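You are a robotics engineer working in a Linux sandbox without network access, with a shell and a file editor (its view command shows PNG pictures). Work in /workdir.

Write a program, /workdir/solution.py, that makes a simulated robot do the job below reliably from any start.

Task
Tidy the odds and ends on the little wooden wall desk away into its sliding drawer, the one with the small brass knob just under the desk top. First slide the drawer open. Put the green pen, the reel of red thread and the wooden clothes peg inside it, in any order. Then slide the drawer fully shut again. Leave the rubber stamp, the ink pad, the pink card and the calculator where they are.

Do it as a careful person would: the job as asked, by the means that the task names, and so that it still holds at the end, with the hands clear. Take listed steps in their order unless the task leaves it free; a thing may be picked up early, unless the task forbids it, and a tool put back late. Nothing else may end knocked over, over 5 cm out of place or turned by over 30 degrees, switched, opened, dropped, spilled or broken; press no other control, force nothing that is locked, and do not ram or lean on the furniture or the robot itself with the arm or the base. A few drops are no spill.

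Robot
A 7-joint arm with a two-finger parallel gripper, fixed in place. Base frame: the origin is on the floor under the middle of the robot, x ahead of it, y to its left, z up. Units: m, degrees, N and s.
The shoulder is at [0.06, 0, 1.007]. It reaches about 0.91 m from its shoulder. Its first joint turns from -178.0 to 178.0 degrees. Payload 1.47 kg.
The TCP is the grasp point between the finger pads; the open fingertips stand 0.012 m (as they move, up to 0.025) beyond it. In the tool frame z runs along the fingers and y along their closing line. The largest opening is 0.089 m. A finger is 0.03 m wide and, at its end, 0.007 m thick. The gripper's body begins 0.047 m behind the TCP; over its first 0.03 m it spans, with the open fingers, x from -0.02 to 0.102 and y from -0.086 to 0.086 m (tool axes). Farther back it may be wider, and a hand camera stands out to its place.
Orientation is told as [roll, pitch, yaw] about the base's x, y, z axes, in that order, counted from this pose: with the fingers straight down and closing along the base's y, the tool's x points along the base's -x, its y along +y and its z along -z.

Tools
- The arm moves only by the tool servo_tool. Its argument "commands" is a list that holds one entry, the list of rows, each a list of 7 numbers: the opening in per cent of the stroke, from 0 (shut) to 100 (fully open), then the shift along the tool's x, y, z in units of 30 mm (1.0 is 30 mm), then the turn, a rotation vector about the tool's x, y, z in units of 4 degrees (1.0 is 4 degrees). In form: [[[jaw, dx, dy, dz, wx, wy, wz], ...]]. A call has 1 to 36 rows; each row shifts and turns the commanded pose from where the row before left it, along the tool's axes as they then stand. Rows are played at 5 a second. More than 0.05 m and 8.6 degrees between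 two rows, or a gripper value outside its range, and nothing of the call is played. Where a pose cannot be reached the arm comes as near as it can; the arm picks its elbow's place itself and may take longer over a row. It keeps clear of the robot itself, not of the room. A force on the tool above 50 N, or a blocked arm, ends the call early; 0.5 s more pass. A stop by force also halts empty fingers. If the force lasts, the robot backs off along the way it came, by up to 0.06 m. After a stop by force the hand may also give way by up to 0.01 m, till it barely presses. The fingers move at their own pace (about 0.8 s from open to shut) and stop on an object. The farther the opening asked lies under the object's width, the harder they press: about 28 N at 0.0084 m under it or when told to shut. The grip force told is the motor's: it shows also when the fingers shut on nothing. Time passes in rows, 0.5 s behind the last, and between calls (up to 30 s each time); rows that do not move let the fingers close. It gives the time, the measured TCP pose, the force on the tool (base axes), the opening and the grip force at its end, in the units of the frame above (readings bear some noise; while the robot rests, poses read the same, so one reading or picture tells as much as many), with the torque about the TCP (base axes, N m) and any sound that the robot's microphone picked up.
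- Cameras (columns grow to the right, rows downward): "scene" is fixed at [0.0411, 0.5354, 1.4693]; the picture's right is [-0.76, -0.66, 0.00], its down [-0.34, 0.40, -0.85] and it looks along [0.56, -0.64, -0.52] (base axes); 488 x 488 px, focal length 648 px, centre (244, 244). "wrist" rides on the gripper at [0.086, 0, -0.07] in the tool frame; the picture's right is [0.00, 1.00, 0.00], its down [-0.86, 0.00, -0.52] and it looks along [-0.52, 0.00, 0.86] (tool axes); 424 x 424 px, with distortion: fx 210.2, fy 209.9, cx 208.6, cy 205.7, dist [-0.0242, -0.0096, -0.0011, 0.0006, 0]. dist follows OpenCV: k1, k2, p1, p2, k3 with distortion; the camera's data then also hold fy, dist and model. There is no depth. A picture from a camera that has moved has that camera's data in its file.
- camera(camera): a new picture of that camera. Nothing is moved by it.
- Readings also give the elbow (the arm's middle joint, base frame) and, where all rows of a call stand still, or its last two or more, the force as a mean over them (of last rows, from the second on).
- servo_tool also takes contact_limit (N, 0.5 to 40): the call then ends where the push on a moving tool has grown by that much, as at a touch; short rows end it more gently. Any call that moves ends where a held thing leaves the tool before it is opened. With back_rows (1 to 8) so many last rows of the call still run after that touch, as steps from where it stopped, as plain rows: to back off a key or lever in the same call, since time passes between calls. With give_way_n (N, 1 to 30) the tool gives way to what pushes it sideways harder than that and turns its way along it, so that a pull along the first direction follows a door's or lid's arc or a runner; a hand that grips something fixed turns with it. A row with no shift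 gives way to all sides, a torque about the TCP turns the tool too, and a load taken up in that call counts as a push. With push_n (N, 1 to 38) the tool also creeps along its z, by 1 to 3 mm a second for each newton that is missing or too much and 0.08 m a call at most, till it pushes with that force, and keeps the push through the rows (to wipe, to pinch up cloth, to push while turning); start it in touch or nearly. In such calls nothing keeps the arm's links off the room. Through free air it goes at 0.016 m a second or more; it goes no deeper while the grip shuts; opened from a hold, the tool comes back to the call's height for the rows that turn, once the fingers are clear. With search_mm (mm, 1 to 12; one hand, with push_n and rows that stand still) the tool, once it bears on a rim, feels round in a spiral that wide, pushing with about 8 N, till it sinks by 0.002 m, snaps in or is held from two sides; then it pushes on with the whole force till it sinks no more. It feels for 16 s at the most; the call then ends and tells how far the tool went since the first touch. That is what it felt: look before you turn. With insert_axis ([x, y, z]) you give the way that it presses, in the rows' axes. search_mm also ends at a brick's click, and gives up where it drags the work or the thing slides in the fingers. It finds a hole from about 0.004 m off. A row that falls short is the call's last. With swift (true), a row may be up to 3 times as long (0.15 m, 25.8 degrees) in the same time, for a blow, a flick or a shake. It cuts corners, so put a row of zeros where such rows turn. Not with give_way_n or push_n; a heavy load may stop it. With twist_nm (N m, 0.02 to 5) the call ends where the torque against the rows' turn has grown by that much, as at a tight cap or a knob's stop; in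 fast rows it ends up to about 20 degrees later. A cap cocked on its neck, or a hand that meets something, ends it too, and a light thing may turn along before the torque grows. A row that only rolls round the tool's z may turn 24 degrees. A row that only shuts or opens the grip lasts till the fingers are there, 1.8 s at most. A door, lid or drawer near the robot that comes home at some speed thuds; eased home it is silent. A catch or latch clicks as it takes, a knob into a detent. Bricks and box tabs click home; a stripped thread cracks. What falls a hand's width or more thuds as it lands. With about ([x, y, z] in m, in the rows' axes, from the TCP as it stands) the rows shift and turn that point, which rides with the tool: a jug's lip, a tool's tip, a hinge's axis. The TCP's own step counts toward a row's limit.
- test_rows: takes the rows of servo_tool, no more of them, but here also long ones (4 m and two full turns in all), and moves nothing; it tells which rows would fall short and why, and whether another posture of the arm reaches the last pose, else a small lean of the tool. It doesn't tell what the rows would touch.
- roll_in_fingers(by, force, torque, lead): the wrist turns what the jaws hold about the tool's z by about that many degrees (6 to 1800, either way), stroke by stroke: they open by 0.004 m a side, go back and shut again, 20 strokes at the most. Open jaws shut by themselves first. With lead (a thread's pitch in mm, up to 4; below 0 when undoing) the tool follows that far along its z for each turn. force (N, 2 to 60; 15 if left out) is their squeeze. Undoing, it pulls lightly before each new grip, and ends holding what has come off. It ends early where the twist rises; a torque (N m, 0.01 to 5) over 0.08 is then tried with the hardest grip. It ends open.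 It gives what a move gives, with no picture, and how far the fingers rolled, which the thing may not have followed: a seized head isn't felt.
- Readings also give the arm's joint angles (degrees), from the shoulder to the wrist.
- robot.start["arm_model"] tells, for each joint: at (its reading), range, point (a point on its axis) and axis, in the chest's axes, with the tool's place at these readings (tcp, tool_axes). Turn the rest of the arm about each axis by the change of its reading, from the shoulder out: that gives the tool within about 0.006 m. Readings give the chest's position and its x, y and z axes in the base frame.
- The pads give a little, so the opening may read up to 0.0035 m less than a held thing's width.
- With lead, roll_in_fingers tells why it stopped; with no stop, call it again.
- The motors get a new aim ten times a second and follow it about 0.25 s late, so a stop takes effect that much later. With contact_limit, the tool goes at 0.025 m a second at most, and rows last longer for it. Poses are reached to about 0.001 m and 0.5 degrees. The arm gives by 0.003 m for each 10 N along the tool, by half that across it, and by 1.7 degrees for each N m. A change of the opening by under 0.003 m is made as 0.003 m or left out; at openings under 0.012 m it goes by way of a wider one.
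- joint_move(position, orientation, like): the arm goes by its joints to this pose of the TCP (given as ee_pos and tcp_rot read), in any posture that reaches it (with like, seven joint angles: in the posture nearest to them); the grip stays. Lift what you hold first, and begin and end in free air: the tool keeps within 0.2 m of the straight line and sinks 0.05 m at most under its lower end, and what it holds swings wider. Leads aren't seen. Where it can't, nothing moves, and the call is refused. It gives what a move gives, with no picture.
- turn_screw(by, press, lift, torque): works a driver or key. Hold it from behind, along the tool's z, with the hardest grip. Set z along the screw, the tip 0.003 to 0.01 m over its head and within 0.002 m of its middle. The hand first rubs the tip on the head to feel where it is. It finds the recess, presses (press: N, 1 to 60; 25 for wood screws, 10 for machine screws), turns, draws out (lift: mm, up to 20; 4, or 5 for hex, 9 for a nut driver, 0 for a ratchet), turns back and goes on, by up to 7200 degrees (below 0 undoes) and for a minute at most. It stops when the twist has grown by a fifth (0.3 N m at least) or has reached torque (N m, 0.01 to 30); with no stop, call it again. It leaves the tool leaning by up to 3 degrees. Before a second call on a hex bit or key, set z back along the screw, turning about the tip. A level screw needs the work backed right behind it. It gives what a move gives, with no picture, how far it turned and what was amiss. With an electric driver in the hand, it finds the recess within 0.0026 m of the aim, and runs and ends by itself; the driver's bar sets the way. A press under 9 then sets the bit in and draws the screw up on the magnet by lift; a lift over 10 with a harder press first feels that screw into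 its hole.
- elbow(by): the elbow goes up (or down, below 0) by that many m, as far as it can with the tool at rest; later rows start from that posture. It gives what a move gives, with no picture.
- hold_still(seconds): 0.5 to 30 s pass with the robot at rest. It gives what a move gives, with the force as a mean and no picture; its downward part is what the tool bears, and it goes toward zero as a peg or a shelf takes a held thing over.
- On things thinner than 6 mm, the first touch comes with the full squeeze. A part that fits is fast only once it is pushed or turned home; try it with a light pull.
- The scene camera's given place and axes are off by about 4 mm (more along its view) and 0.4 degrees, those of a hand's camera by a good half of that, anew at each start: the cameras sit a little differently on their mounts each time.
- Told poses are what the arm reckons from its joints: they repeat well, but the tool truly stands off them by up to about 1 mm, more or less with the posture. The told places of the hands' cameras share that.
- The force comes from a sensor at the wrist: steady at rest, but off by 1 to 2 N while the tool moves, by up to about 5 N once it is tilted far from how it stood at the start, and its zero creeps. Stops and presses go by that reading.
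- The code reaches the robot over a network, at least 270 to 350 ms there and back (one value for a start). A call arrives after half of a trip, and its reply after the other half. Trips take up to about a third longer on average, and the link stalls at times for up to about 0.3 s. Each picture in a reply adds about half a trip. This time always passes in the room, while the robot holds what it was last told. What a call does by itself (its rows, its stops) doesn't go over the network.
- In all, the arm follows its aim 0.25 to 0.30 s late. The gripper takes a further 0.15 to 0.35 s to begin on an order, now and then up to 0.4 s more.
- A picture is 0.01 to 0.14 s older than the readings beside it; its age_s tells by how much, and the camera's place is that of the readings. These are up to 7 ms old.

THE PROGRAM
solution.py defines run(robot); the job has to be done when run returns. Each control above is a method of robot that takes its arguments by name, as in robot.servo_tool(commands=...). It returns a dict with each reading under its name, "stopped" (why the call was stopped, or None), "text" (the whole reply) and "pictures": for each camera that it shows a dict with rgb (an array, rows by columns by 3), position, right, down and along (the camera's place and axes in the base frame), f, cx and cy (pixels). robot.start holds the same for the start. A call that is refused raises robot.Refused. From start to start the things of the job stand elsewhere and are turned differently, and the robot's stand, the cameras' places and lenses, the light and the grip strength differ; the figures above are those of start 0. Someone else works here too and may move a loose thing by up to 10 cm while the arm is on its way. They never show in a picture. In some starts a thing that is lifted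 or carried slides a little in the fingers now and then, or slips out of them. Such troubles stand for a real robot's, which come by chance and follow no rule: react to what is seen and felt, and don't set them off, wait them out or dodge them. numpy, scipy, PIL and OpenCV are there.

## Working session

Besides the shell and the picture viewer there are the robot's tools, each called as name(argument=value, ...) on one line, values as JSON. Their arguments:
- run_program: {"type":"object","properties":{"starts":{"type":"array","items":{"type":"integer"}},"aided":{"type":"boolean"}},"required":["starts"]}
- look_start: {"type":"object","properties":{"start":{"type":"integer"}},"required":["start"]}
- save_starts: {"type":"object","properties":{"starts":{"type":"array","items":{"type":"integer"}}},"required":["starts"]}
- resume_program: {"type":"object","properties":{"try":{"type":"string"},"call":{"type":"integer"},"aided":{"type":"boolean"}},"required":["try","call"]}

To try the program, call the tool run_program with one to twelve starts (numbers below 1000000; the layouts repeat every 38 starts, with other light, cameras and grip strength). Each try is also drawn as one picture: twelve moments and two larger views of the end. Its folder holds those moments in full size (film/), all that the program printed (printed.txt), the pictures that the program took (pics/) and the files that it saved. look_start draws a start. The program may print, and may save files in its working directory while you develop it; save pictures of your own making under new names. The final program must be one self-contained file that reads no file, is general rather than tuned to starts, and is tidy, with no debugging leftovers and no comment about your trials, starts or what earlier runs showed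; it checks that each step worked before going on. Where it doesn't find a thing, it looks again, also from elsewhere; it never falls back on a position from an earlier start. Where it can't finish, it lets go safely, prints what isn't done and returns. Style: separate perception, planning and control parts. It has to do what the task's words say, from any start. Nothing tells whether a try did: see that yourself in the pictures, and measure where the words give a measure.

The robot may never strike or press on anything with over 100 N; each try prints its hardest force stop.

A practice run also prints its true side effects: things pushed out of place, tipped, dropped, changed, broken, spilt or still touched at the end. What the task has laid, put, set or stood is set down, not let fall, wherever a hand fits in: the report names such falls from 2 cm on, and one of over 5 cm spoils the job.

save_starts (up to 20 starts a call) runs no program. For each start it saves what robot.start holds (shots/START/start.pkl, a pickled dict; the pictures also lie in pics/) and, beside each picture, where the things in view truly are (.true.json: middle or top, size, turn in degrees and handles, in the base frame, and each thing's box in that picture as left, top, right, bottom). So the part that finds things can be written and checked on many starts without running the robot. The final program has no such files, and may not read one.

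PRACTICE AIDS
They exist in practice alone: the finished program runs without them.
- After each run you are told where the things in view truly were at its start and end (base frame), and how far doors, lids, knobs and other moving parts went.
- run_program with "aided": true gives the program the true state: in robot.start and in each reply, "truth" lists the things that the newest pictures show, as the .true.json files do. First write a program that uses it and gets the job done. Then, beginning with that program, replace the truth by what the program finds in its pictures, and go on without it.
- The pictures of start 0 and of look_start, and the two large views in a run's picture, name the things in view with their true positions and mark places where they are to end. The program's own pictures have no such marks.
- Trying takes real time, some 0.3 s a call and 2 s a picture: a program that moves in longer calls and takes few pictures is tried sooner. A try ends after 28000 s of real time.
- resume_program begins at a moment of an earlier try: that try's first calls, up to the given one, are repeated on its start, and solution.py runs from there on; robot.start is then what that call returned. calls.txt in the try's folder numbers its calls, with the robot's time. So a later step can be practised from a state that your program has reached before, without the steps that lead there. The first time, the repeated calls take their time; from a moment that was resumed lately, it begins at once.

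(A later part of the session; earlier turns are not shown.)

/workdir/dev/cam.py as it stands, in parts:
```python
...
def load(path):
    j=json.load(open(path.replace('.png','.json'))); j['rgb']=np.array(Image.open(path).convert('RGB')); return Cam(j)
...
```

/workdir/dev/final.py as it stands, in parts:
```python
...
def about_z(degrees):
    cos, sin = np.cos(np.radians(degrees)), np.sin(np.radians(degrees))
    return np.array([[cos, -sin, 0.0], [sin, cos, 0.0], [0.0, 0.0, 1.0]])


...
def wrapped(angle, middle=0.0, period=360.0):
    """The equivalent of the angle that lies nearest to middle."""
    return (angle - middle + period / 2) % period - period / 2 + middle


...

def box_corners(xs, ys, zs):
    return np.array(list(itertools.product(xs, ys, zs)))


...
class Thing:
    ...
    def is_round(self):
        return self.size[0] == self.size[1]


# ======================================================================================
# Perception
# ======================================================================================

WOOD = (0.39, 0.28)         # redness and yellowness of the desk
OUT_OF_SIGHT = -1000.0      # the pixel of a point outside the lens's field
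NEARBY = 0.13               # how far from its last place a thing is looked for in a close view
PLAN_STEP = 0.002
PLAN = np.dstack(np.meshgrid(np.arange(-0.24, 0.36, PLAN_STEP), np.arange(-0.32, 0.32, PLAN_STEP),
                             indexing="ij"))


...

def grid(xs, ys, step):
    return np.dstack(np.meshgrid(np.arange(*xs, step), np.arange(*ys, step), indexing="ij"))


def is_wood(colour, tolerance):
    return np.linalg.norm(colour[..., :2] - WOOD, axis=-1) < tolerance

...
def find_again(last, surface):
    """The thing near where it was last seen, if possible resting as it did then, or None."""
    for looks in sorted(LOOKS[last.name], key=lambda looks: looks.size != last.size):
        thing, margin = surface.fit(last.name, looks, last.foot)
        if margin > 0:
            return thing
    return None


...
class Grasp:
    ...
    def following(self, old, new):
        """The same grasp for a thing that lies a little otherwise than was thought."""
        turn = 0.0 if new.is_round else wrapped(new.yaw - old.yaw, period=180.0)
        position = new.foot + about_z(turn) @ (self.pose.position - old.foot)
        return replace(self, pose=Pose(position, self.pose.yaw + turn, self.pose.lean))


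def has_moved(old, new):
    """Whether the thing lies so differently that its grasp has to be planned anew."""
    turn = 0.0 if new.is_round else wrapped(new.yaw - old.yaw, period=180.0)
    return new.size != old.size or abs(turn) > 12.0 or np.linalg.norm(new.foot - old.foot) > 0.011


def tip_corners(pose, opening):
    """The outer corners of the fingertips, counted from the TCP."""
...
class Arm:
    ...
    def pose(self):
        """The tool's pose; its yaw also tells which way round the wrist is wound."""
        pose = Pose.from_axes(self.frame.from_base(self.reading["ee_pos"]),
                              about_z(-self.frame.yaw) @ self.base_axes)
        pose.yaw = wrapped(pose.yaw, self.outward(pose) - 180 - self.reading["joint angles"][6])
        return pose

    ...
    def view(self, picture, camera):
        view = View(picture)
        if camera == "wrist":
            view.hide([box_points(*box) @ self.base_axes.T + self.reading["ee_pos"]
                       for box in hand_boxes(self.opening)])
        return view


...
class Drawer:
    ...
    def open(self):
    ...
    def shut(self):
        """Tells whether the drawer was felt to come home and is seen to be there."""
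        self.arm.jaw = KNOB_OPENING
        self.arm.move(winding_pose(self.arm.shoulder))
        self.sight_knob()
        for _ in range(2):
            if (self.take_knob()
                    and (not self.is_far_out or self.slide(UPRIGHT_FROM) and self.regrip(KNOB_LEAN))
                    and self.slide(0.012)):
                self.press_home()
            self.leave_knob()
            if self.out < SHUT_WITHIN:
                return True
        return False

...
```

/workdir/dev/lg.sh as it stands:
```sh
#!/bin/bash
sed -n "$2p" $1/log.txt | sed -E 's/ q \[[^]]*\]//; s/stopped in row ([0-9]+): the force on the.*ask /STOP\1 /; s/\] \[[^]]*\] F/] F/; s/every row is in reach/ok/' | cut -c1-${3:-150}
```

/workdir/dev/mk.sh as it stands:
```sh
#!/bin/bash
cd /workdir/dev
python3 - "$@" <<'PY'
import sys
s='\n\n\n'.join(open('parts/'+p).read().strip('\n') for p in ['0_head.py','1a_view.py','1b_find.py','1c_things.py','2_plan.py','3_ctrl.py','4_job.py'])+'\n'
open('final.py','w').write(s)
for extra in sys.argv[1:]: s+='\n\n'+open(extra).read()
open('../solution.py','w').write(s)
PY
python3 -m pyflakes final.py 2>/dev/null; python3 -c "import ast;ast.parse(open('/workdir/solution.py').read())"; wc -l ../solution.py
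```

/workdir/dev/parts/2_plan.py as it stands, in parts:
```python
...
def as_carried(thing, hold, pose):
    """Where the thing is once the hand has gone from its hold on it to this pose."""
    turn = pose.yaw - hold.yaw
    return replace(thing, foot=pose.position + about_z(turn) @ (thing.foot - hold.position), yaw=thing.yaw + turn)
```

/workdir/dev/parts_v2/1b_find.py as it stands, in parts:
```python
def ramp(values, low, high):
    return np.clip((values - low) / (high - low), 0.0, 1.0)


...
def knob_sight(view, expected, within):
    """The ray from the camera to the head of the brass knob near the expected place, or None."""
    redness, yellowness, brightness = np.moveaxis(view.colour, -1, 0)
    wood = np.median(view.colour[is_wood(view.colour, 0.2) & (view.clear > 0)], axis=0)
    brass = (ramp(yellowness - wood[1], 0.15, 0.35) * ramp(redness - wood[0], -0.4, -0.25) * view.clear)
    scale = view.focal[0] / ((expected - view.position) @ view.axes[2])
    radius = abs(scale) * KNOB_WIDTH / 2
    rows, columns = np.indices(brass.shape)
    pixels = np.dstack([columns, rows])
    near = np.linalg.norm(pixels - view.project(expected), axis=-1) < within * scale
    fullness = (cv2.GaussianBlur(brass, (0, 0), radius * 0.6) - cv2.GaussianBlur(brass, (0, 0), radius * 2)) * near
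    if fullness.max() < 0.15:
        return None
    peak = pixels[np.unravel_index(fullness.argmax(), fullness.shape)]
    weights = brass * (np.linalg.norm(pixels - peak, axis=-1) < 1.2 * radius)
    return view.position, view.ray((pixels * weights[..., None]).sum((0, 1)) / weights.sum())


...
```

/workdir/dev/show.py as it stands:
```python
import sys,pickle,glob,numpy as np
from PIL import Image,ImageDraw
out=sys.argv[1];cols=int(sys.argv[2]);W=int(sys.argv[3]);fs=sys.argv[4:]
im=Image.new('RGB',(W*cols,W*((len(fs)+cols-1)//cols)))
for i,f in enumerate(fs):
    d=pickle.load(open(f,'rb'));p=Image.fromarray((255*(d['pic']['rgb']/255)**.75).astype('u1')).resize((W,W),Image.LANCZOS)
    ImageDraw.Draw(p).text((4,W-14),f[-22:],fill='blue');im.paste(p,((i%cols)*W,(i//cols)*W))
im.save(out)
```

```bash
cd /workdir; python3 dev/show.py /tmp/a.png 3 420 runs/019_start39/c099.pkl runs/019_start39/c111.pkl runs/019_start39/c132.pkl; grep -h -A2 "look_for/look" runs/01[0-9]*/log.txt | grep fit | awk '{n=$2" "$(NF-2); print n, $NF}' | python3 -c "
import sys,collections,numpy as np
D=collections.defaultdict(list)
for l in sys.stdin:
    a=l.split(); D[a[0]+a[1]].append(float(a[2]))
for k,v in D.items(): print(k,len(v),np.sort(v)[:14],np.median(v))"
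```

```text
pen0.01 88 [0.19 0.3  0.38 0.39 0.42 0.44 0.47 0.48 0.48 0.49 0.5  0.5  0.5  0.52] 0.6
clothes0.01 100 [-0.01  0.02  0.03  0.05  0.07  0.08  0.08  0.12  0.12  0.13  0.14  0.16
  0.18  0.19] 0.32
thread0.04 97 [-0.    0.02  0.16  0.18  0.19  0.19  0.2   0.2   0.2   0.2   0.2   0.2
  0.21  0.21] 0.29
thread0.029 35 [0.08 0.09 0.11 0.14 0.14 0.16 0.17 0.17 0.17 0.18 0.18 0.18 0.19 0.2 ] 0.21
```

View /tmp/a.png

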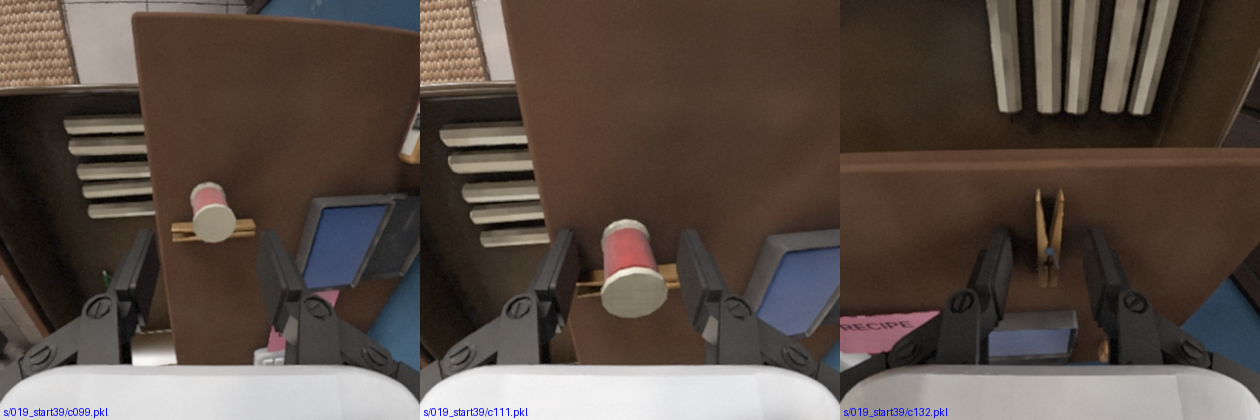

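```bash
cd /workdir/dev; python3 - <<'E'
def sub(p,a,b,n=1):
    s=open('parts/'+p).read(); assert a in s,(p,a); open('parts/'+p,'w').write(s.replace(a,b))
sub('2_plan.py','''def has_moved(old, new):
    """Whether the thing lies so differently that its grasp has to be planned anew."""
    turn = 0.0 if new.is_round else wrapped(new.yaw - old.yaw, period=180.0)
    return new.size != old.size or abs(turn) > 12.0 or np.linalg.norm(new.foot - old.foot) > 0.011


''','')
sub('2_plan.py','''        turn = 0.0 if new.is_round else wrapped(new.yaw - old.yaw, period=180.0)
''','''        turn = turn_between(old, new)
''')
sub('0_head.py','''        return self.size[0] == self.size[1]
''','''        return self.size[0] == self.size[1]


def turn_between(old, new):
    return 0.0 if new.is_round else wrapped(new.yaw - old.yaw, period=180.0)


def has_moved(old, new):
    """Whether two sightings of a thing differ by more than the camera's error."""
    return (new.size != old.size or abs(turn_between(old, new)) > 12.0
            or np.linalg.norm(new.foot - old.foot) > 0.011)
''')
sub('1c_things.py','''resting as it did then, or None."""
''','''resting as it did then, or None.

    At the very place where it is expected, a poorer fit will do."""
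''')
sub('1c_things.py','''        if margin > 0:
            return thing
    return None''','''        if margin > (0.0 if has_moved(last, thing) else -0.3 * looks.least_score):
            return thing
    return None''')
# grid helper shared by the plan
sub('1b_find.py','''def grid(xs, ys, step):
    return np.dstack(np.meshgrid(np.arange(*xs, step), np.arange(*ys, step), indexing="ij"))


''','')
sub('0_head.py','''def box_corners(xs, ys, zs):
''','''def grid(xs, ys, step):
    return np.dstack(np.meshgrid(np.arange(*xs, step), np.arange(*ys, step), indexing="ij"))


def box_corners(xs, ys, zs):
''')
sub('1a_view.py','''PLAN = np.dstack(np.meshgrid(np.arange(-0.24, 0.36, PLAN_STEP), np.arange(-0.32, 0.32, PLAN_STEP),
                             indexing="ij"))
''','''PLAN = grid((-0.24, 0.36), (-0.32, 0.32), PLAN_STEP)        # the desk and its drawer, from above
''')
sub('4_job.py','"""Tells whether the drawer was felt to come home and is seen to be there."""','"""Slide the drawer in and press it home. Tells whether it is then felt and seen to be shut."""')
E
./mk.sh; awk 'length>110{print FILENAME": "FNR": "length}' final.py; python3 - <<'E'
import ast,re
s=open('/workdir/dev/final.py').read(); t=ast.parse(s)
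names=[]
for n in ast.walk(t):
    if isinstance(n,(ast.FunctionDef,ast.ClassDef)): names.append(n.name)
for n in t.body:
    if isinstance(n,ast.Assign): names+= [x.id for x in ast.walk(n.targets[0]) if isinstance(x,ast.Name)]
    if isinstance(n,(ast.Import,ast.ImportFrom)): names+=[a.asname or a.name for a in n.names]
print([n for n in names if len(re.findall(r'\b'+n+r'\b',s))<2])
E
```

```text
1239 ../solution.py
final.py: 307: 115
final.py: 728: 114
['__post_init__']
```

```bash
cd /workdir/dev; python3 - <<'E'
def sub(p,a,b,n=1):
    s=open('parts/'+p).read(); assert a in s,(p,a); open('parts/'+p,'w').write(s.replace(a,b))
sub('1b_find.py','''    fullness = (cv2.GaussianBlur(brass, (0, 0), radius * 0.6) - cv2.GaussianBlur(brass, (0, 0), radius * 2)) * near
''','''    core, around = (cv2.GaussianBlur(brass, (0, 0), radius * spread) for spread in (0.6, 2.0))
    fullness = (core - around) * near
''')
sub('1b_find.py','''    brass = (ramp(yellowness - wood[1], 0.15, 0.35) * ramp(redness - wood[0], -0.4, -0.25) * view.clear)
''','''    brass = ramp(yellowness - wood[1], 0.15, 0.35) * ramp(redness - wood[0], -0.4, -0.25) * view.clear
''')
sub('2_plan.py','''    return replace(thing, foot=pose.position + about_z(turn) @ (thing.foot - hold.position), yaw=thing.yaw + turn)''','''    foot = pose.position + about_z(turn) @ (thing.foot - hold.position)
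    return replace(thing, foot=foot, yaw=thing.yaw + turn)''')
E
./mk.sh logwrap.py devtail.py
```

```text
1285 ../solution.py
```

run_program(starts=[10,114,117,121,123,125,126,128,129,131,132,133], aided=true)

```text
start 10: the program ran to its end; ended at 278 s after 130 calls; force stops 0; side effects: none; picture: runs/020_start10/film.png
truly, at the start (base frame, m): order desk drawer middle [0.723, 0.07, 0.782], slid to 0.0 (shut 0.0, open 0.203); pen middle [0.67, -0.03, 0.865], turned -80.0 degrees; thread reel middle [0.67, 0.09, 0.88], turned 0.0 degrees; clothes peg middle [0.67, 0.17, 0.865], turned 0.0 degrees
truly, at the end (base frame, m): order desk drawer middle [0.723, 0.07, 0.782], slid to 0.0 (shut 0.0, open 0.203); index card middle [0.785, 0.025, 0.867], turned 90.0 degrees; ink pad middle [0.83, 0.14, 0.868], turned -90.0 degrees; calculator middle [0.81, -0.09, 0.87], turned -84.0 degrees; rubber stamp middle [0.84, 0.26, 0.899], turned -90.0 degrees; ceiling fan regulator middle [0.859, 0.15, 1.25], turned to 0.0 degrees (shut 0.0, open 240.0)
truly, parts that move: order desk drawer slides from 0 (shut) to 203 (open) mm: 0 at the start, 0 to 187.7 on the way, 0 at the end; ceiling fan regulator turns from 0 (shut) to 240 (open) degrees: 0 at the start, 0 to 0 on the way, 0 at the end; wash room light switch turns from -7 (shut) to 7 (open) degrees: 7 at the start, 7 to 7 on the way, 7 at the end; work light switch turns from -7 (shut) to 7 (open) degrees: 7 at the start, 7 to 7 on the way, 7 at the end
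Done: the pen, the clothes peg and the thread reel are in the shut drawer.

start 114: the program ran to its end; ended at 259 s after 125 calls; force stops 0; side effects: none; picture: runs/020_start114/film.png
truly, at the start (base frame, m): order desk drawer middle [0.773, 0.02, 0.782], slid to 0.0 (shut 0.0, open 0.203); pen middle [0.72, -0.08, 0.865], turned -80.0 degrees; thread reel middle [0.72, 0.04, 0.88], turned 0.0 degrees; clothes peg middle [0.72, 0.12, 0.865], turned 0.0 degrees
truly, at the end (base frame, m): order desk drawer middle [0.773, 0.02, 0.782], slid to 0.0 (shut 0.0, open 0.203); index card middle [0.835, -0.025, 0.867], turned 90.0 degrees; ink pad middle [0.88, 0.09, 0.868], turned -90.0 degrees; calculator middle [0.86, -0.14, 0.87], turned -84.0 degrees; rubber stamp middle [0.89, 0.21, 0.899], turned -90.0 degrees; ceiling fan regulator middle [0.909, 0.1, 1.25], turned to 0.0 degrees (shut 0.0, open 240.0)
truly, parts that move: order desk drawer slides from 0 (shut) to 203 (open) mm: 0 at the start, 0 to 188.7 on the way, 0 at the end; ceiling fan regulator turns from 0 (shut) to 240 (open) degrees: 0 at the start, 0 to 0 on the way, 0 at the end; wash room light switch turns from -7 (shut) to 7 (open) degrees: 7 at the start, 7 to 7 on the way, 7 at the end; work light switch turns from -7 (shut) to 7 (open) degrees: 7 at the start, 7 to 7 on the way, 7 at the end; sink light switch turns from -7 (shut) to 7 (open) degrees: -7 at the start, -7 to -7 on the way, -7 at the end
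Done: the pen, the clothes peg and the thread reel are in the shut drawer.

start 117: the program ran to its end; ended at 253 s after 125 calls; force stops 0; side effects: none; picture: runs/020_start117/film.png
truly, at the start (base frame, m): order desk drawer middle [0.773, 0.12, 0.782], slid to 0.0 (shut 0.0, open 0.203); pen middle [0.72, 0.02, 0.865], turned -80.0 degrees; thread reel middle [0.72, 0.14, 0.88], turned 0.0 degrees; clothes peg middle [0.72, 0.22, 0.865], turned 0.0 degrees; index card middle [0.835, 0.075, 0.867], turned 90.0 degrees; ink pad middle [0.88, 0.19, 0.868], turned -90.0 degrees
truly, at the end (base frame, m): order desk drawer middle [0.773, 0.12, 0.782], slid to 0.0 (shut 0.0, open 0.203); index card middle [0.835, 0.075, 0.867], turned 90.0 degrees; ink pad middle [0.88, 0.19, 0.868], turned -90.0 degrees; calculator middle [0.86, -0.04, 0.87], turned -84.0 degrees; rubber stamp middle [0.89, 0.31, 0.899], turned -90.0 degrees; ceiling fan regulator middle [0.909, 0.2, 1.25], turned to 0.0 degrees (shut 0.0, open 240.0)
truly, parts that move: order desk drawer slides from 0 (shut) to 203 (open) mm: 0 at the start, 0 to 191.4 on the way, 0 at the end; ceiling fan regulator turns from 0 (shut) to 240 (open) degrees: 0 at the start, 0 to 0 on the way, 0 at the end; wash room light switch turns from -7 (shut) to 7 (open) degrees: 7 at the start, 7 to 7 on the way, 7 at the end
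Done: the pen, the clothes peg and the thread reel are in the shut drawer.

start 121: the program ran to its end; ended at 319 s after 140 calls; force stops 0; side effects: none; picture: runs/020_start121/film.png
truly, at the start (base frame, m): order desk drawer middle [0.455, -0.426, 0.782], slid to 0.0 (shut 0.0, open 0.203); pen middle [0.347, -0.459, 0.865], turned -125.0 degrees; thread reel middle [0.431, -0.375, 0.88], turned -45.0 degrees; clothes peg middle [0.488, -0.318, 0.865], turned -45.0 degrees; calculator middle [0.403, -0.601, 0.87], turned -129.0 degrees; index card middle [0.467, -0.502, 0.867], turned 45.0 degrees
truly, at the end (base frame, m): order desk drawer middle [0.455, -0.426, 0.782], slid to 0.0 (shut 0.0, open 0.203); index card middle [0.467, -0.502, 0.867], turned 45.0 degrees; ink pad middle [0.58, -0.452, 0.868], turned -135.0 degrees; calculator middle [0.403, -0.601, 0.87], turned -129.0 degrees; rubber stamp middle [0.672, -0.374, 0.899], turned -135.0 degrees; ceiling fan regulator middle [0.608, -0.466, 1.25], turned to 0.0 degrees (shut 0.0, open 240.0)
truly, parts that move: order desk drawer slides from 0 (shut) to 203 (open) mm: 0 at the start, 0 to 191.7 on the way, 0 at the end; ceiling fan regulator turns from 0 (shut) to 240 (open) degrees: 0 at the start, 0 to 0 on the way, 0 at the end; wash room light switch turns from -7 (shut) to 7 (open) degrees: 7 at the start, 7 to 7 on the way, 7 at the end
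Done: the pen, the clothes peg and the thread reel are in the shut drawer.

start 123: the program ran to its end; ended at 301 s after 143 calls; force stops 0; side effects: none; picture: runs/020_start123/film.png
truly, at the start (base frame, m): order desk drawer middle [0.773, 0.17, 0.782], slid to 0.0 (shut 0.0, open 0.203); pen middle [0.72, 0.07, 0.865], turned -80.0 degrees; thread reel middle [0.72, 0.19, 0.88], turned 0.0 degrees; clothes peg middle [0.72, 0.27, 0.865], turned 0.0 degrees
truly, at the end (base frame, m): order desk drawer middle [0.773, 0.17, 0.782], slid to 0.0 (shut 0.0, open 0.203); index card middle [0.835, 0.125, 0.867], turned 90.0 degrees; ink pad middle [0.88, 0.24, 0.868], turned -90.0 degrees; calculator middle [0.86, 0.01, 0.87], turned -84.0 degrees
truly, parts that move: order desk drawer slides from 0 (shut) to 203 (open) mm: 0 at the start, 0 to 188.4 on the way, 0 at the end
Done: the pen, the clothes peg and the thread reel are in the shut drawer.

start 125: the program ran to its end; ended at 275 s after 126 calls; force stops 0; side effects: none; picture: runs/020_start125/film.png
truly, at the start (base frame, m): order desk drawer middle [0.773, 0.17, 0.782], slid to 0.0 (shut 0.0, open 0.203); pen middle [0.72, 0.07, 0.865], turned -80.0 degrees; thread reel middle [0.72, 0.19, 0.88], turned 0.0 degrees; clothes peg middle [0.72, 0.27, 0.865], turned 0.0 degrees
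truly, at the end (base frame, m): order desk drawer middle [0.773, 0.17, 0.782], slid to 0.0 (shut 0.0, open 0.203); index card middle [0.835, 0.125, 0.867], turned 90.0 degrees; ink pad middle [0.88, 0.24, 0.868], turned -90.0 degrees; calculator middle [0.86, 0.01, 0.87], turned -84.0 degrees; rubber stamp middle [0.89, 0.36, 0.899], turned -90.0 degrees; ceiling fan regulator middle [0.909, 0.25, 1.25], turned to 0.0 degrees (shut 0.0, open 240.0)
truly, parts that move: order desk drawer slides from 0 (shut) to 203 (open) mm: 0 at the start, 0 to 188 on the way, 0 at the end; ceiling fan regulator turns from 0 (shut) to 240 (open) degrees: 0 at the start, 0 to 0 on the way, 0 at the end; wash room light switch turns from -7 (shut) to 7 (open) degrees: 7 at the start, 7 to 7 on the way, 7 at the end
Done: the pen, the clothes peg and the thread reel are in the shut drawer.

start 126: the program ran to its end; ended at 261 s after 120 calls; force stops 0; side effects: none; picture: runs/020_start126/film.png
truly, at the start (base frame, m): order desk drawer middle [0.773, 0.02, 0.782], slid to 0.0 (shut 0.0, open 0.203); pen middle [0.72, -0.08, 0.865], turned -80.0 degrees; thread reel middle [0.72, 0.04, 0.88], turned 0.0 degrees; clothes peg middle [0.72, 0.12, 0.865], turned 0.0 degrees
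truly, at the end (base frame, m): order desk drawer middle [0.773, 0.02, 0.782], slid to 0.0 (shut 0.0, open 0.203); index card middle [0.835, -0.025, 0.867], turned 90.0 degrees; ink pad middle [0.88, 0.09, 0.868], turned -90.0 degrees; calculator middle [0.86, -0.14, 0.87], turned -84.0 degrees; rubber stamp middle [0.89, 0.21, 0.899], turned -90.0 degrees
truly, parts that move: order desk drawer slides from 0 (shut) to 203 (open) mm: 0 at the start, 0 to 187.8 on the way, 0 at the end
Done: the pen, the clothes peg and the thread reel are in the shut drawer.

start 128: the program ran to its end; ended at 268 s after 124 calls; force stops 0; side effects: none; picture: runs/020_start128/film.png
truly, at the start (base frame, m): order desk drawer middle [0.723, 0.07, 0.782], slid to 0.0 (shut 0.0, open 0.203); pen middle [0.67, -0.03, 0.865], turned -80.0 degrees; thread reel middle [0.67, 0.09, 0.88], turned 0.0 degrees; clothes peg middle [0.67, 0.17, 0.865], turned 0.0 degrees; calculator middle [0.81, -0.09, 0.87], turned -84.0 degrees
truly, at the end (base frame, m): order desk drawer middle [0.723, 0.07, 0.782], slid to 0.0 (shut 0.0, open 0.203); index card middle [0.785, 0.025, 0.867], turned 90.0 degrees; ink pad middle [0.83, 0.14, 0.868], turned -90.0 degrees; calculator middle [0.81, -0.09, 0.87], turned -84.0 degrees
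truly, parts that move: order desk drawer slides from 0 (shut) to 203 (open) mm: 0 at the start, 0 to 189.1 on the way, 0 at the end
Done: the pen, the clothes peg and the thread reel are in the shut drawer.

start 129: the program ran to its end; ended at 281 s after 126 calls; force stops 0; side effects: none; picture: runs/020_start129/film.png
truly, at the start (base frame, m): order desk drawer middle [0.773, 0.17, 0.782], slid to 0.0 (shut 0.0, open 0.203); pen middle [0.72, 0.07, 0.865], turned -80.0 degrees; thread reel middle [0.72, 0.19, 0.88], turned 0.0 degrees; clothes peg middle [0.72, 0.27, 0.865], turned 0.0 degrees
truly, at the end (base frame, m): order desk drawer middle [0.773, 0.17, 0.782], slid to 0.0 (shut 0.0, open 0.203); index card middle [0.835, 0.125, 0.867], turned 90.0 degrees; ink pad middle [0.88, 0.24, 0.868], turned -90.0 degrees; calculator middle [0.86, 0.01, 0.87], turned -84.0 degrees; rubber stamp middle [0.89, 0.36, 0.899], turned -90.0 degrees
truly, parts that move: order desk drawer slides from 0 (shut) to 203 (open) mm: 0 at the start, 0 to 187.1 on the way, 0 at the end
Done: the pen, the clothes peg and the thread reel are in the shut drawer.

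start 131: the program ran to its end; ended at 272 s after 125 calls; force stops 0; side effects: none; picture: runs/020_start131/film.png
truly, at the start (base frame, m): order desk drawer middle [0.391, 0.49, 0.782], slid to 0.0 (shut 0.0, open 0.203); pen middle [0.424, 0.382, 0.865], turned -35.0 degrees; thread reel middle [0.34, 0.467, 0.88], turned 45.0 degrees; clothes peg middle [0.283, 0.523, 0.865], turned 45.0 degrees
truly, at the end (base frame, m): order desk drawer middle [0.391, 0.49, 0.782], slid to 0.0 (shut 0.0, open 0.203); index card middle [0.467, 0.502, 0.867], turned 135.0 degrees; ink pad middle [0.417, 0.615, 0.868], turned -45.0 degrees; calculator middle [0.566, 0.438, 0.87], turned -39.0 degrees; rubber stamp middle [0.34, 0.707, 0.899], turned -45.0 degrees; ceiling fan regulator middle [0.431, 0.643, 1.25], turned to 0.0 degrees (shut 0.0, open 240.0)
truly, parts that move: order desk drawer slides from 0 (shut) to 203 (open) mm: 0 at the start, 0 to 189.2 on the way, 0 at the end; ceiling fan regulator turns from 0 (shut) to 240 (open) degrees: 0 at the start, 0 to 0 on the way, 0 at the end
Done: the pen, the clothes peg and the thread reel are in the shut drawer.

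start 132: the program ran to its end; ended at 265 s after 124 calls; force stops 0; side effects: none; picture: runs/020_start132/film.png
truly, at the start (base frame, m): order desk drawer middle [0.723, 0.17, 0.782], slid to 0.0 (shut 0.0, open 0.203); pen middle [0.67, 0.07, 0.865], turned -80.0 degrees; thread reel middle [0.67, 0.19, 0.88], turned 0.0 degrees; clothes peg middle [0.67, 0.27, 0.865], turned 0.0 degrees
truly, at the end (base frame, m): order desk drawer middle [0.723, 0.17, 0.782], slid to 0.0 (shut 0.0, open 0.203); index card middle [0.785, 0.125, 0.867], turned 90.0 degrees; ink pad middle [0.83, 0.24, 0.868], turned -90.0 degrees; calculator middle [0.81, 0.01, 0.87], turned -84.0 degrees; rubber stamp middle [0.84, 0.36, 0.899], turned -90.0 degrees
truly, parts that move: order desk drawer slides from 0 (shut) to 203 (open) mm: 0 at the start, 0 to 189.7 on the way, 0 at the end
Done: the pen, the clothes peg and the thread reel are in the shut drawer.

start 133: the program ran to its end; ended at 284 s after 124 calls; force stops 0; side effects: none; picture: runs/020_start133/film.png
truly, at the start (base frame, m): order desk drawer middle [0.723, 0.07, 0.782], slid to 0.0 (shut 0.0, open 0.203); pen middle [0.67, -0.03, 0.865], turned -80.0 degrees; thread reel middle [0.67, 0.09, 0.88], turned 0.0 degrees; clothes peg middle [0.67, 0.17, 0.865], turned 0.0 degrees
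truly, at the end (base frame, m): order desk drawer middle [0.723, 0.07, 0.782], slid to 0.0 (shut 0.0, open 0.203); index card middle [0.785, 0.025, 0.867], turned 90.0 degrees; ink pad middle [0.83, 0.14, 0.868], turned -90.0 degrees; calculator middle [0.81, -0.09, 0.87], turned -84.0 degrees; rubber stamp middle [0.84, 0.26, 0.899], turned -90.0 degrees
truly, parts that move: order desk drawer slides from 0 (shut) to 203 (open) mm: 0 at the start, 0 to 188.8 on the way, 0 at the end
Done: the pen, the clothes peg and the thread reel are in the shut drawer.
```

```bash
cd /workdir; cat dev/qsum.py | head -40; python3 dev/qsum.py runs/020_*; grep -c heard runs/020_*/log.txt
```

```text
import sys,re,numpy as np
for d in sys.argv[1:]:
    L=open(d+'/log.txt').read().split('\n')
    Q=np.array([eval(re.search(r' q (\[.*?\])',l).group(1)) for l in L if ' q [' in l][1:])
    F=np.array([eval(re.search(r' F (\[.*?\])',l).group(1)) for l in L if ' F [' in l])
    print(d,'min',Q.min(0),'max',Q.max(0),'Fmax',abs(F).max(0))
    for l in L:
        if 'REFUSED' in l or '{' in l or ('stop' in l.lower() and 'force on the tool changed' not in l) or ('test' in l and 'every row' not in l): print('    ',re.sub(r' p \[.*? o ',' o ',l)[:260])
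runs/020_start10 min [  18  -20  -49   52  -50   12 -169] max [ 60  49  -5 149  26  87   2] Fmax [15.8  9.7  5.2]
     121 press_home/shift/move 264.6 o 0.0218 g 21.3 q [40, 24, -30, 126, -13, 17, -156] stopped in row 33: the force on the tool changed by as much as was ask {'heard': 'thud'}
runs/020_start114 min [   4  -10  -36   56  -39   11 -172] max [ 33  51  -5 142  27  87   0] Fmax [12.3  9.4  6.3]
     116 press_home/shift/move 245.8 o 0.0216 g 27.4 q [21, 27, -18, 118, -18, 17, -159] stopped in row 30: the force on the tool changed by as much as was ask {'heard': 'thud'}
runs/020_start117 min [  13   -5  -32   55  -37   17 -167] max [ 48  50  -5 137  22  87 -79] Fmax [7.7 9.1 4. ]
     58 pick_up/reachable_grasp/can_reach test would fall short: row 1, 2 (row 1: the arm is stretched; short by 0.003 m and 0.0 degrees; another posture of the arm reaches the last pose)
runs/020_start121 min [ -78  -40  -56   92  -16   12 -164] max [ 14  29  22 167  66  91 166] Fmax [ 9.3 13.8  5.7]
     131 press_home/shift/move 306.3 o 0.0216 g 27.6 q [-51, 8, 4, 143, 52, 15, 131] stopped in row 31: the force on the tool changed by as much as was ask {'heard': 'thud'}
runs/020_start123 min [  10   -5  -48   52  -42   24 -164] max [ 62  54   9 131  16  87 105] Fmax [9.1 9.4 3.6]
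     58 pick_up/reachable_grasp/can_reach test would fall short: row 1, 2, 3 (row 1: the arm is stretched; short by 0.023 m and 3.0 degrees; no clear posture reaches the last pose from here; it doe
     74 pick_up/reachable_grasp/can_reach test would fall short: row 4 (row 4: the arm is stretched; short by 0.018 m and 0.0 degrees; another posture of the arm reaches the last pose)
     95 pick_up/reachable_grasp/can_reach test would fall short: row 1, 2, 3 (row 1: the arm is stretched; short by 0.066 m and 5.0 degrees; no clear posture reaches the last pose from here; it doe
     96 pick_up/reachable_grasp/can_reach test would fall short: row 5, 6, 7 (row 5: the arm is stretched; short by 0.015 m and 18.0 degrees; no clear posture reaches the last pose from here; it do
runs/020_start125 min [   2   -1  -68   46  -46   18 -174] max [ 72  54  19 131  39  87 -31] Fmax [12.1 12.6  5.1]
     58 pick_up/reachable_grasp/can_reach test would fall short: row 1, 2, 3 (row 1: the arm is stretched; short by 0.022 m and 3.0 degrees; no clear posture reaches the last pose from here; it doe
runs/020_start126 min [   0  -10  -27   55  -44   11 -171] max [ 29  48   2 142  20  87   2] Fmax [11.5  8.6  5.7]
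     48 tidy/carry_in/move 99.4 o 0.0 g 15.1 q [8, 13, -19, 112, 5, 55, -103] stopped in row 12: the held thing left the tool; the commanded pose is {'heard': 'thud'}
     111 press_home/shift/move 246.9 o 0.0215 g 28.4 q [16, 27, -13, 118, -23, 18, -156] stopped in row 28: the force on the tool changed by as much as was ask {'heard': 'thud'}
runs/020_start128 min [  16  -19  -43   73  -49   13 -168] max [ 54  41  -6 150  25  87   3] Fmax [13.  10.9  5.9]
runs/020_start129 min [  10   -1  -21   47  -42   25 -162] max [ 33  51  10 131  17  88  16] Fmax [22.  11.8  6.5]
     58 pick_up/reachable_grasp/can_reach test would fall short: row 1, 2, 3 (row 1: the arm is stretched; short by 0.023 m and 3.0 degrees; no clear posture reaches the last pose from here; it doe
runs/020_start131 min [  67  -34  -59   95  -57   20 -164] max [124  25  -3 160  17  91 -24] Fmax [ 8.7 15.4  5.3]
runs/020_start132 min [  17  -18  -29   54  -45   21 -165] max [ 53  46   6 140  16  87 -32] Fmax [8.9 7.1 4.2]
     115 press_home/shift/move 250.7 o 0.0216 g 27.4 q [43, 26, -22, 120, -23, 24, -139] stopped in row 28: the force on the tool changed by as much as was ask {'heard': 'thud'}
runs/020_start133 min [  13  -20  -49   73  -50   12 -169] max [ 59  42  -1 149  26  87   3] Fmax [11.  11.9  5.2]
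runs/020_start10/log.txt:1
runs/020_start114/log.txt:1
runs/020_start117/log.txt:0
runs/020_start121/log.txt:1
runs/020_start123/log.txt:0
runs/020_start125/log.txt:0
runs/020_start126/log.txt:2
runs/020_start128/log.txt:0
runs/020_start129/log.txt:0
runs/020_start131/log.txt:0
runs/020_start132/log.txt:1
runs/020_start133/log.txt:0
```

```bash
cd /workdir; n=$(grep -n '^44 ' runs/020_start126/log.txt | cut -d: -f1); dev/lg.sh runs/020_start126 "$n,$((n+18))" 140; python3 - <<'E'
import sys; sys.path.insert(0,'dev')
import pickle,glob,numpy as np
for r in sorted(glob.glob('runs/020_*')):
    fs=sorted(glob.glob(r+'/c*.pkl')); last=None
    for f in fs:
        d=pickle.load(open(f,'rb'))
        if 'look_at' in d['who']: 
            T={t['name']:t for t in d['truth']}
            if all(n in T for n in('pen','clothes peg','thread reel')): last=T
    print(r,[(n[-4:],last[n]['foot_top_z'],last[n]['tilt']) for n in('pen','clothes peg','thread reel')])
E
```

```text
44 close_on/shift/move 90.2 p [0.7231, -0.0781, 0.8865] F [-0.1, 0.1, 0.1] M 0.04 o 0.0413 g 0.0  
45 descend_on/close_on/grip 91.9 p [0.7231, -0.078, 0.8865] F [0.0, -0.1, 0.2] M 0.02 o 0.0099 g 27.9  
46 carry_in/<genexpr>/can_reach test ok
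47 tidy/carry_in/move 95.9 p [0.7225, -0.078, 0.9044] F [-0.2, -0.1, -0.1] M 0.04 o 0.0099 g 28.2  
48 tidy/carry_in/move 99.4 p [0.5713, -0.0861, 0.9039] F [-0.1, -0.1, 0.2] M 0.02 o 0.0 g 15.1 stopped in row 12: the held thing left the to
49 carry_in/let_go/move 101.5 p [0.5714, -0.0862, 0.9536] F [-0.2, 0.0, -0.1] M 0.02 o 0.0 g 15.1  
50 survey/look_at/move 104.4 p [0.6161, 0.0198, 0.9935] F [-0.2, -0.1, -0.2] M 0.03 o 0.0888 g 0.2  
51 survey/look_at/look camera wrist
52 survey/look_at/move 106.4 p [0.6867, 0.0209, 1.0339] F [0.1, -0.8, 0.2] M 0.11 o 0.0888 g 0.1  
53 survey/look_at/look camera wrist
      fit pen floor [ -90. -104.] 270.0 0.01 margin 0.57
      fit clothes peg top [ 64. 102.] 0.0 0.01 margin 0.42
      fit thread reel top [64. 22.] 0.0 0.04 margin 0.24
54 pick_up/reachable_grasp/can_reach test ok
55 tidy/pick_up/move 116.5 p [0.7208, 0.1219, 0.9395] F [-0.1, 0.1, 0.0] M 0.04 o 0.0429 g 0.1  
56 pick_up/look_for/look camera wrist
      fit clothes peg top [64. 98.] 0.0 0.01 margin 0.37
57 pick_up/descend_on/move 120.2 p [0.7195, 0.1186, 0.894] F [0.0, 0.2, 0.4] M 0.04 o 0.0429 g 0.1  
58 descend_on/touch_down/move 123.6 p [0.7198, 0.1185, 0.8842] F [-0.1, 0.2, 0.6] M 0.04 o 0.0429 g 0.1 STOP13 
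runs/020_start10 [('pen', [0.762, 0.772], 0), (' peg', [0.762, 0.772], 0), ('reel', [0.762, 0.802], 0)]
runs/020_start114 [('pen', [0.76, 0.773], 18), (' peg', [0.762, 0.772], 0), ('reel', [0.76, 0.809], 60)]
runs/020_start117 [('pen', [0.762, 0.772], 0), (' peg', [0.762, 0.772], 0), ('reel', [0.762, 0.802], 0)]
runs/020_start121 [('pen', [0.762, 0.772], 0), (' peg', [0.762, 0.772], 0), ('reel', [0.762, 0.802], 0)]
runs/020_start123 [('pen', [0.762, 0.772], 0), (' peg', [0.762, 0.772], 0), ('reel', [0.762, 0.802], 0)]
runs/020_start125 [('pen', [0.762, 0.772], 0), (' peg', [0.762, 0.772], 0), ('reel', [0.762, 0.802], 0)]
runs/020_start126 [('pen', [0.759, 0.774], 36), (' peg', [0.762, 0.772], 0), ('reel', [0.762, 0.802], 0)]
runs/020_start128 [('pen', [0.76, 0.773], 18), (' peg', [0.762, 0.772], 0), ('reel', [0.762, 0.802], 0)]
runs/020_start129 [('pen', [0.76, 0.773], 18), (' peg', [0.762, 0.772], 0), ('reel', [0.762, 0.802], 0)]
runs/020_start131 [('pen', [0.762, 0.772], 0), (' peg', [0.762, 0.772], 0), ('reel', [0.762, 0.802], 0)]
runs/020_start132 [('pen', [0.762, 0.772], 0), (' peg', [0.762, 0.772], 0), ('reel', [0.762, 0.802], 0)]
runs/020_start133 [('pen', [0.762, 0.772], 0), (' peg', [0.762, 0.772], 0), ('reel', [0.762, 0.802], 0)]
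```

View /workdir/runs/020_start126/film.png

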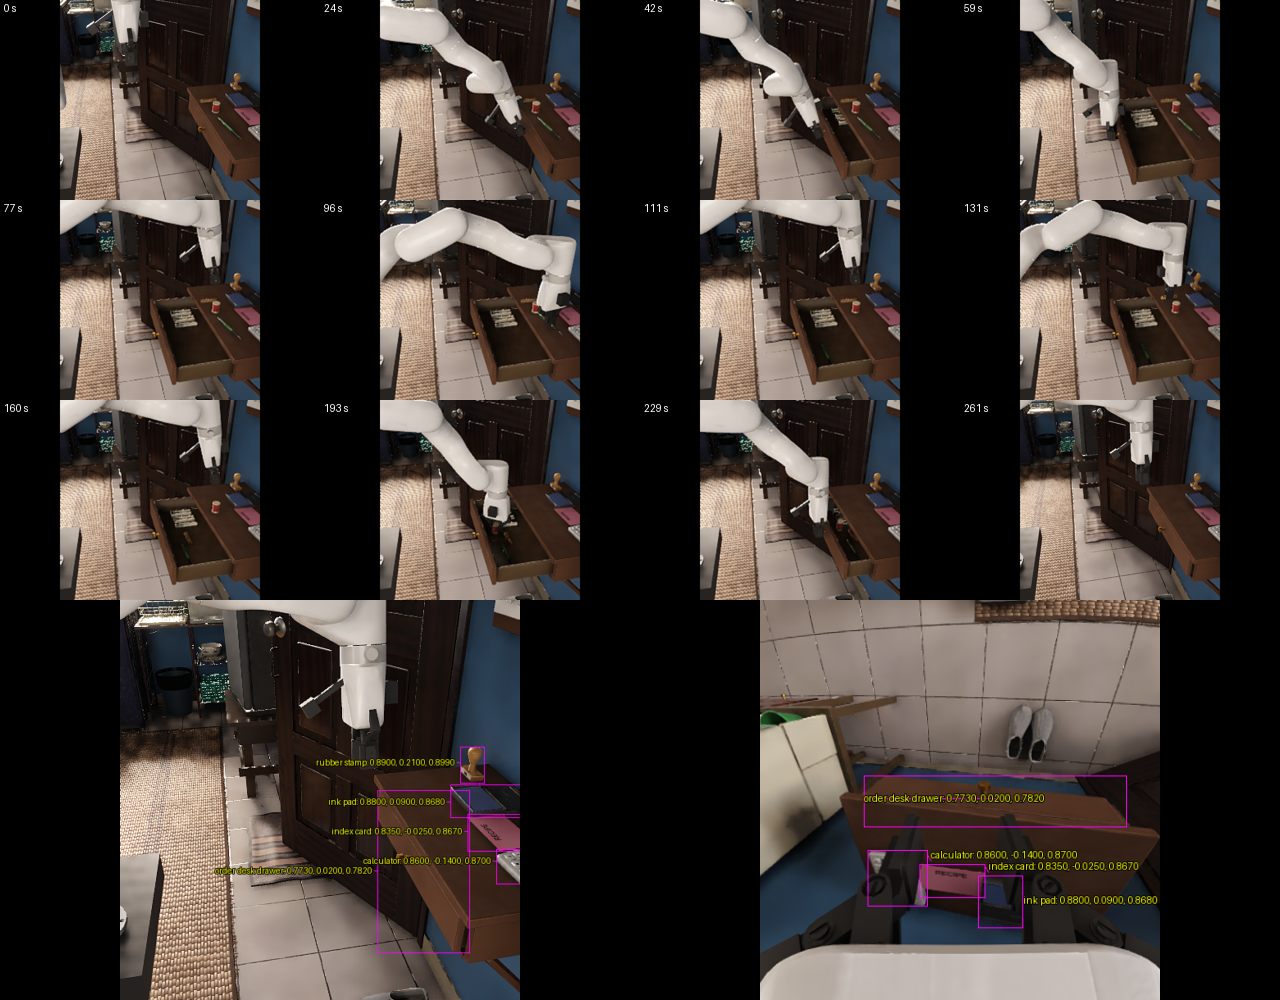

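```bash
cd /workdir; n=$(grep -n '^78 ' runs/020_start114/log.txt | cut -d: -f1); dev/lg.sh runs/020_start114 "$n,$((n+32))" 140; ls runs/020_start114/c*.pkl | tail -8; python3 dev/show.py /tmp/a.png 2 500 $(grep -E 'survey/look_at/look' runs/020_start114/log.txt | awk '{printf "runs/020_start114/c%03d.pkl\n",$1}' | sed -n '5p;7p')
```

```text
78 pick_up/reachable_grasp/can_reach test ok
79 tidy/pick_up/move 166.4 p [0.7206, 0.0336, 0.9379] F [0.3, -0.3, -0.6] M 0.04 o 0.0588 g 0.0  
80 pick_up/look_for/look camera wrist
      fit thread reel top [60. 22.] 0.0 0.04 margin 0.27
81 pick_up/descend_on/move 170.0 p [0.7165, 0.0398, 0.8906] F [0.2, 0.2, -0.3] M 0.05 o 0.0588 g 0.0  
82 descend_on/touch_down/move 173.4 p [0.7168, 0.0392, 0.8815] F [-0.3, 0.0, 0.6] M 0.03 o 0.0588 g 0.0 STOP13 
83 descend_on/look_for/look camera wrist
      fit thread reel top [62. 24.] 0.0 0.04 margin 0.34
84 close_on/shift/move 175.0 p [0.7167, 0.0392, 0.8859] F [0.3, 0.0, -0.3] M 0.05 o 0.0588 g 0.1  
85 descend_on/close_on/grip 176.6 p [0.717, 0.0392, 0.8863] F [0.4, 0.1, 1.7] M 0.02 o 0.028 g 27.6  
86 carry_in/<genexpr>/can_reach test ok
87 tidy/carry_in/move 181.3 p [0.7164, 0.0395, 0.9035] F [0.0, -0.1, -0.3] M 0.01 o 0.028 g 27.6  
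88 tidy/carry_in/move 184.3 p [0.5935, 0.0555, 0.9042] F [0.0, -0.1, -0.5] M 0.02 o 0.028 g 27.9  
89 carry_in/lower/move 189.4 p [0.5938, 0.0555, 0.8019] F [0.1, 0.0, -0.4] M 0.02 o 0.028 g 28.0  
90 carry_in/lower/move 191.4 p [0.5939, 0.0558, 0.7989] F [0.1, 0.0, 0.1] M 0.01 o 0.028 g 27.3 stopped in row 6: the force on the tool chan
91 carry_in/lower/move 193.1 p [0.5942, 0.0555, 0.7989] F [0.1, 0.0, -0.1] M 0.01 o 0.028 g 28.1 stopped in row 5: the force on the tool cha
92 carry_in/let_go/grip 194.6 p [0.5941, 0.0555, 0.7988] F [0.0, 0.0, -0.1] M 0.01 o 0.0407 g 0.0  
93 carry_in/let_go/move 196.7 p [0.5937, 0.0557, 0.8491] F [0.0, -0.2, -0.3] M 0.02 o 0.0407 g 0.0  
94 tidy/rise/move 198.3 p [0.5931, 0.0552, 0.951] F [0.1, 0.0, -0.3] M 0.01 o 0.0407 g 0.1  
95 survey/look_at/move 201.2 p [0.6168, 0.0183, 0.9908] F [0.1, 0.1, -0.3] M 0.01 o 0.0888 g 0.1  
96 survey/look_at/look camera wrist
97 survey/look_at/move 203.1 p [0.687, 0.0165, 1.0307] F [0.1, 0.2, -0.6] M 0.03 o 0.0888 g 0.1  
98 survey/look_at/look camera wrist
      fit pen floor [ -82. -108.] 270.0 0.01 margin 0.56
      fit clothes peg floor [-54. -14.] 90.0 0.01 margin 0.34
      fit thread reel floor [-62.  54.] 90.0 0.029 margin 0.24
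99 run/shut/move 209.0 p [0.5861, 0.018, 0.9519] F [0.1, -0.2, 0.2] M 0.03 o 0.0461 g 0.1  
100 shut/sight_knob/move 210.9 p [0.4587, 0.0211, 0.9341] F [-0.1, -0.1, -0.2] M 0.01 o 0.0461 g 0.2  
101 shut/sight_knob/look camera wrist
102 shut/take_knob/move 212.9 p [0.459, 0.0211, 0.8639] F [-0.1, 0.0, -0.2] M 0.03 o 0.0461 g 0.1  
103 shut/take_knob/move 216.1 p [0.4589, 0.0221, 0.8038] F [0.1, -0.1, -0.1] M 0.02 o 0.0461 g 0.1  
104 take_knob/grip_knob/grip 217.8 p [0.4587, 0.0207, 0.804] F [-0.8, -3.3, 1.7] M 0.16 o 0.0216 g 28.1  
105 grip_knob/shift/move 218.8 p [0.4587, 0.0207, 0.804] F [0.0, -3.1, 1.2] M 0.2 o 0.0216 g 28.2  
runs/020_start114/c075.pkl
runs/020_start114/c077.pkl
runs/020_start114/c080.pkl
runs/020_start114/c083.pkl
runs/020_start114/c096.pkl
runs/020_start114/c098.pkl
runs/020_start114/c101.pkl
runs/020_start114/c124.pkl
```

View /tmp/a.png

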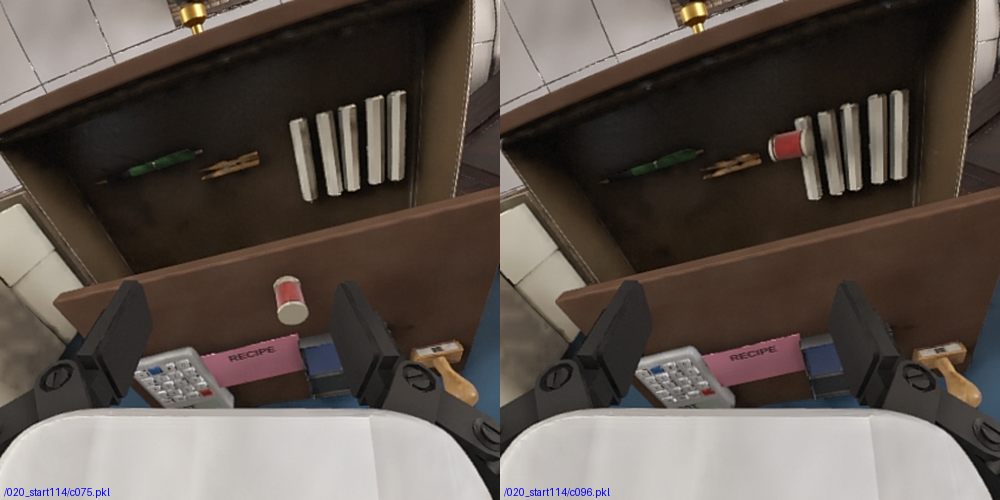

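```bash
cd /workdir; dev/mk.sh; cp solution.py dev/candidate1.py; grep -nE 'truth|open\(|pickle|start [0-9]|trial|debug|TODO' solution.py; grep -n 'print(' solution.py; awk 'length>110' solution.py | wc -l; grep -nE '^\s*#|  # ' solution.py | grep -v '====' | cut -c1-150
```

```text
1241 ../solution.py
948:    def open(self):
1227:            drawer.open()
418:def footprint(thing):
612:    obstacles += [(footprint(thing), thing.foot[2] + thing.size[2]) for thing in things]
1234:        print(f"Stopped: {trouble}.")
1237:        print(f"Not done: the {name} is not known to be in the drawer.")
1239:        print("Not done: the drawer has not been shut.")
1241:        print("Done: the pen, the clothes peg and the thread reel are in the shut drawer.")
0
19:# Geometry
22:# Build of the desk.
23:DESK_HEIGHT = 0.86          # a first guess, until the knob has been seen from two sides
30:# Length, width and height of the things as they lie or stand, in the order they are put away.
38:# Build of the hand.
177:# Perception
180:WOOD = (0.39, 0.28)         # redness and yellowness of the desk
181:OUT_OF_SIGHT = -1000.0      # the pixel of a point outside the lens's field
182:NEARBY = 0.13               # how far from its last place a thing is looked for in a close view
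184:PLAN = grid((-0.24, 0.36), (-0.32, 0.32), PLAN_STEP)        # the desk and its drawer, from above
330:# Tints: how well each cell of a plan fits, from 0 to 1, given its colour against the bare surface.
374:    halo: float = 0.0       # how much it counts against the thing if the tint goes on around the patch
500:# Planning
504:KNOB_LEAN = 20.0            # keeps the hand's body off the edge of the desk top
506:WEDGE_TURNS = (22.0, 28.0, 34.0, 34.0)      # for each try at pulling
508:WRIST_MARGIN = 18.0         # the wrist's range ends where the camera faces the shoulder
509:UPRIGHT_FROM = 0.085        # with the drawer this far out the hand can stand upright
512:CLEAR_Z = 0.16              # the hand passes over everything at this height
515:# The part of the drawer that each thing should take, so that room is left for the others.
518:# Where to look from, as (place, lean): at the whole desk, then at each surface, then more closely.
621:    pose: Pose              # with the shut fingertips just above the surface
734:# Control
737:BRISK, STEADY, SLOW, CREEP = 0.030, 0.015, 0.005, 0.001     # shift per row
738:GIVE = np.array([0.00015, 0.00015, 0.0003])                 # m per N along the tool's axes
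867:# The job
870:TRIES = 7                   # for each thing
871:APPROACHES = 4              # within each try
923:        self.drag = 0.0         # the force that it takes to slide
1055:        self.things = {}        # where each was last seen or left
1056:        self.clutter = {}       # what else lies on each surface
1171:            arm.grip(width + 0.007)         # fingers that close along a slope rise off the desk
1203:            arm.move(goal.shifted(-0.005 * UP), step=2 * CREEP, guard=9)    # levels a tilted thing
1226:        for _ in range(2):      # a drawer that won't shut is opened again to see to its contents
```

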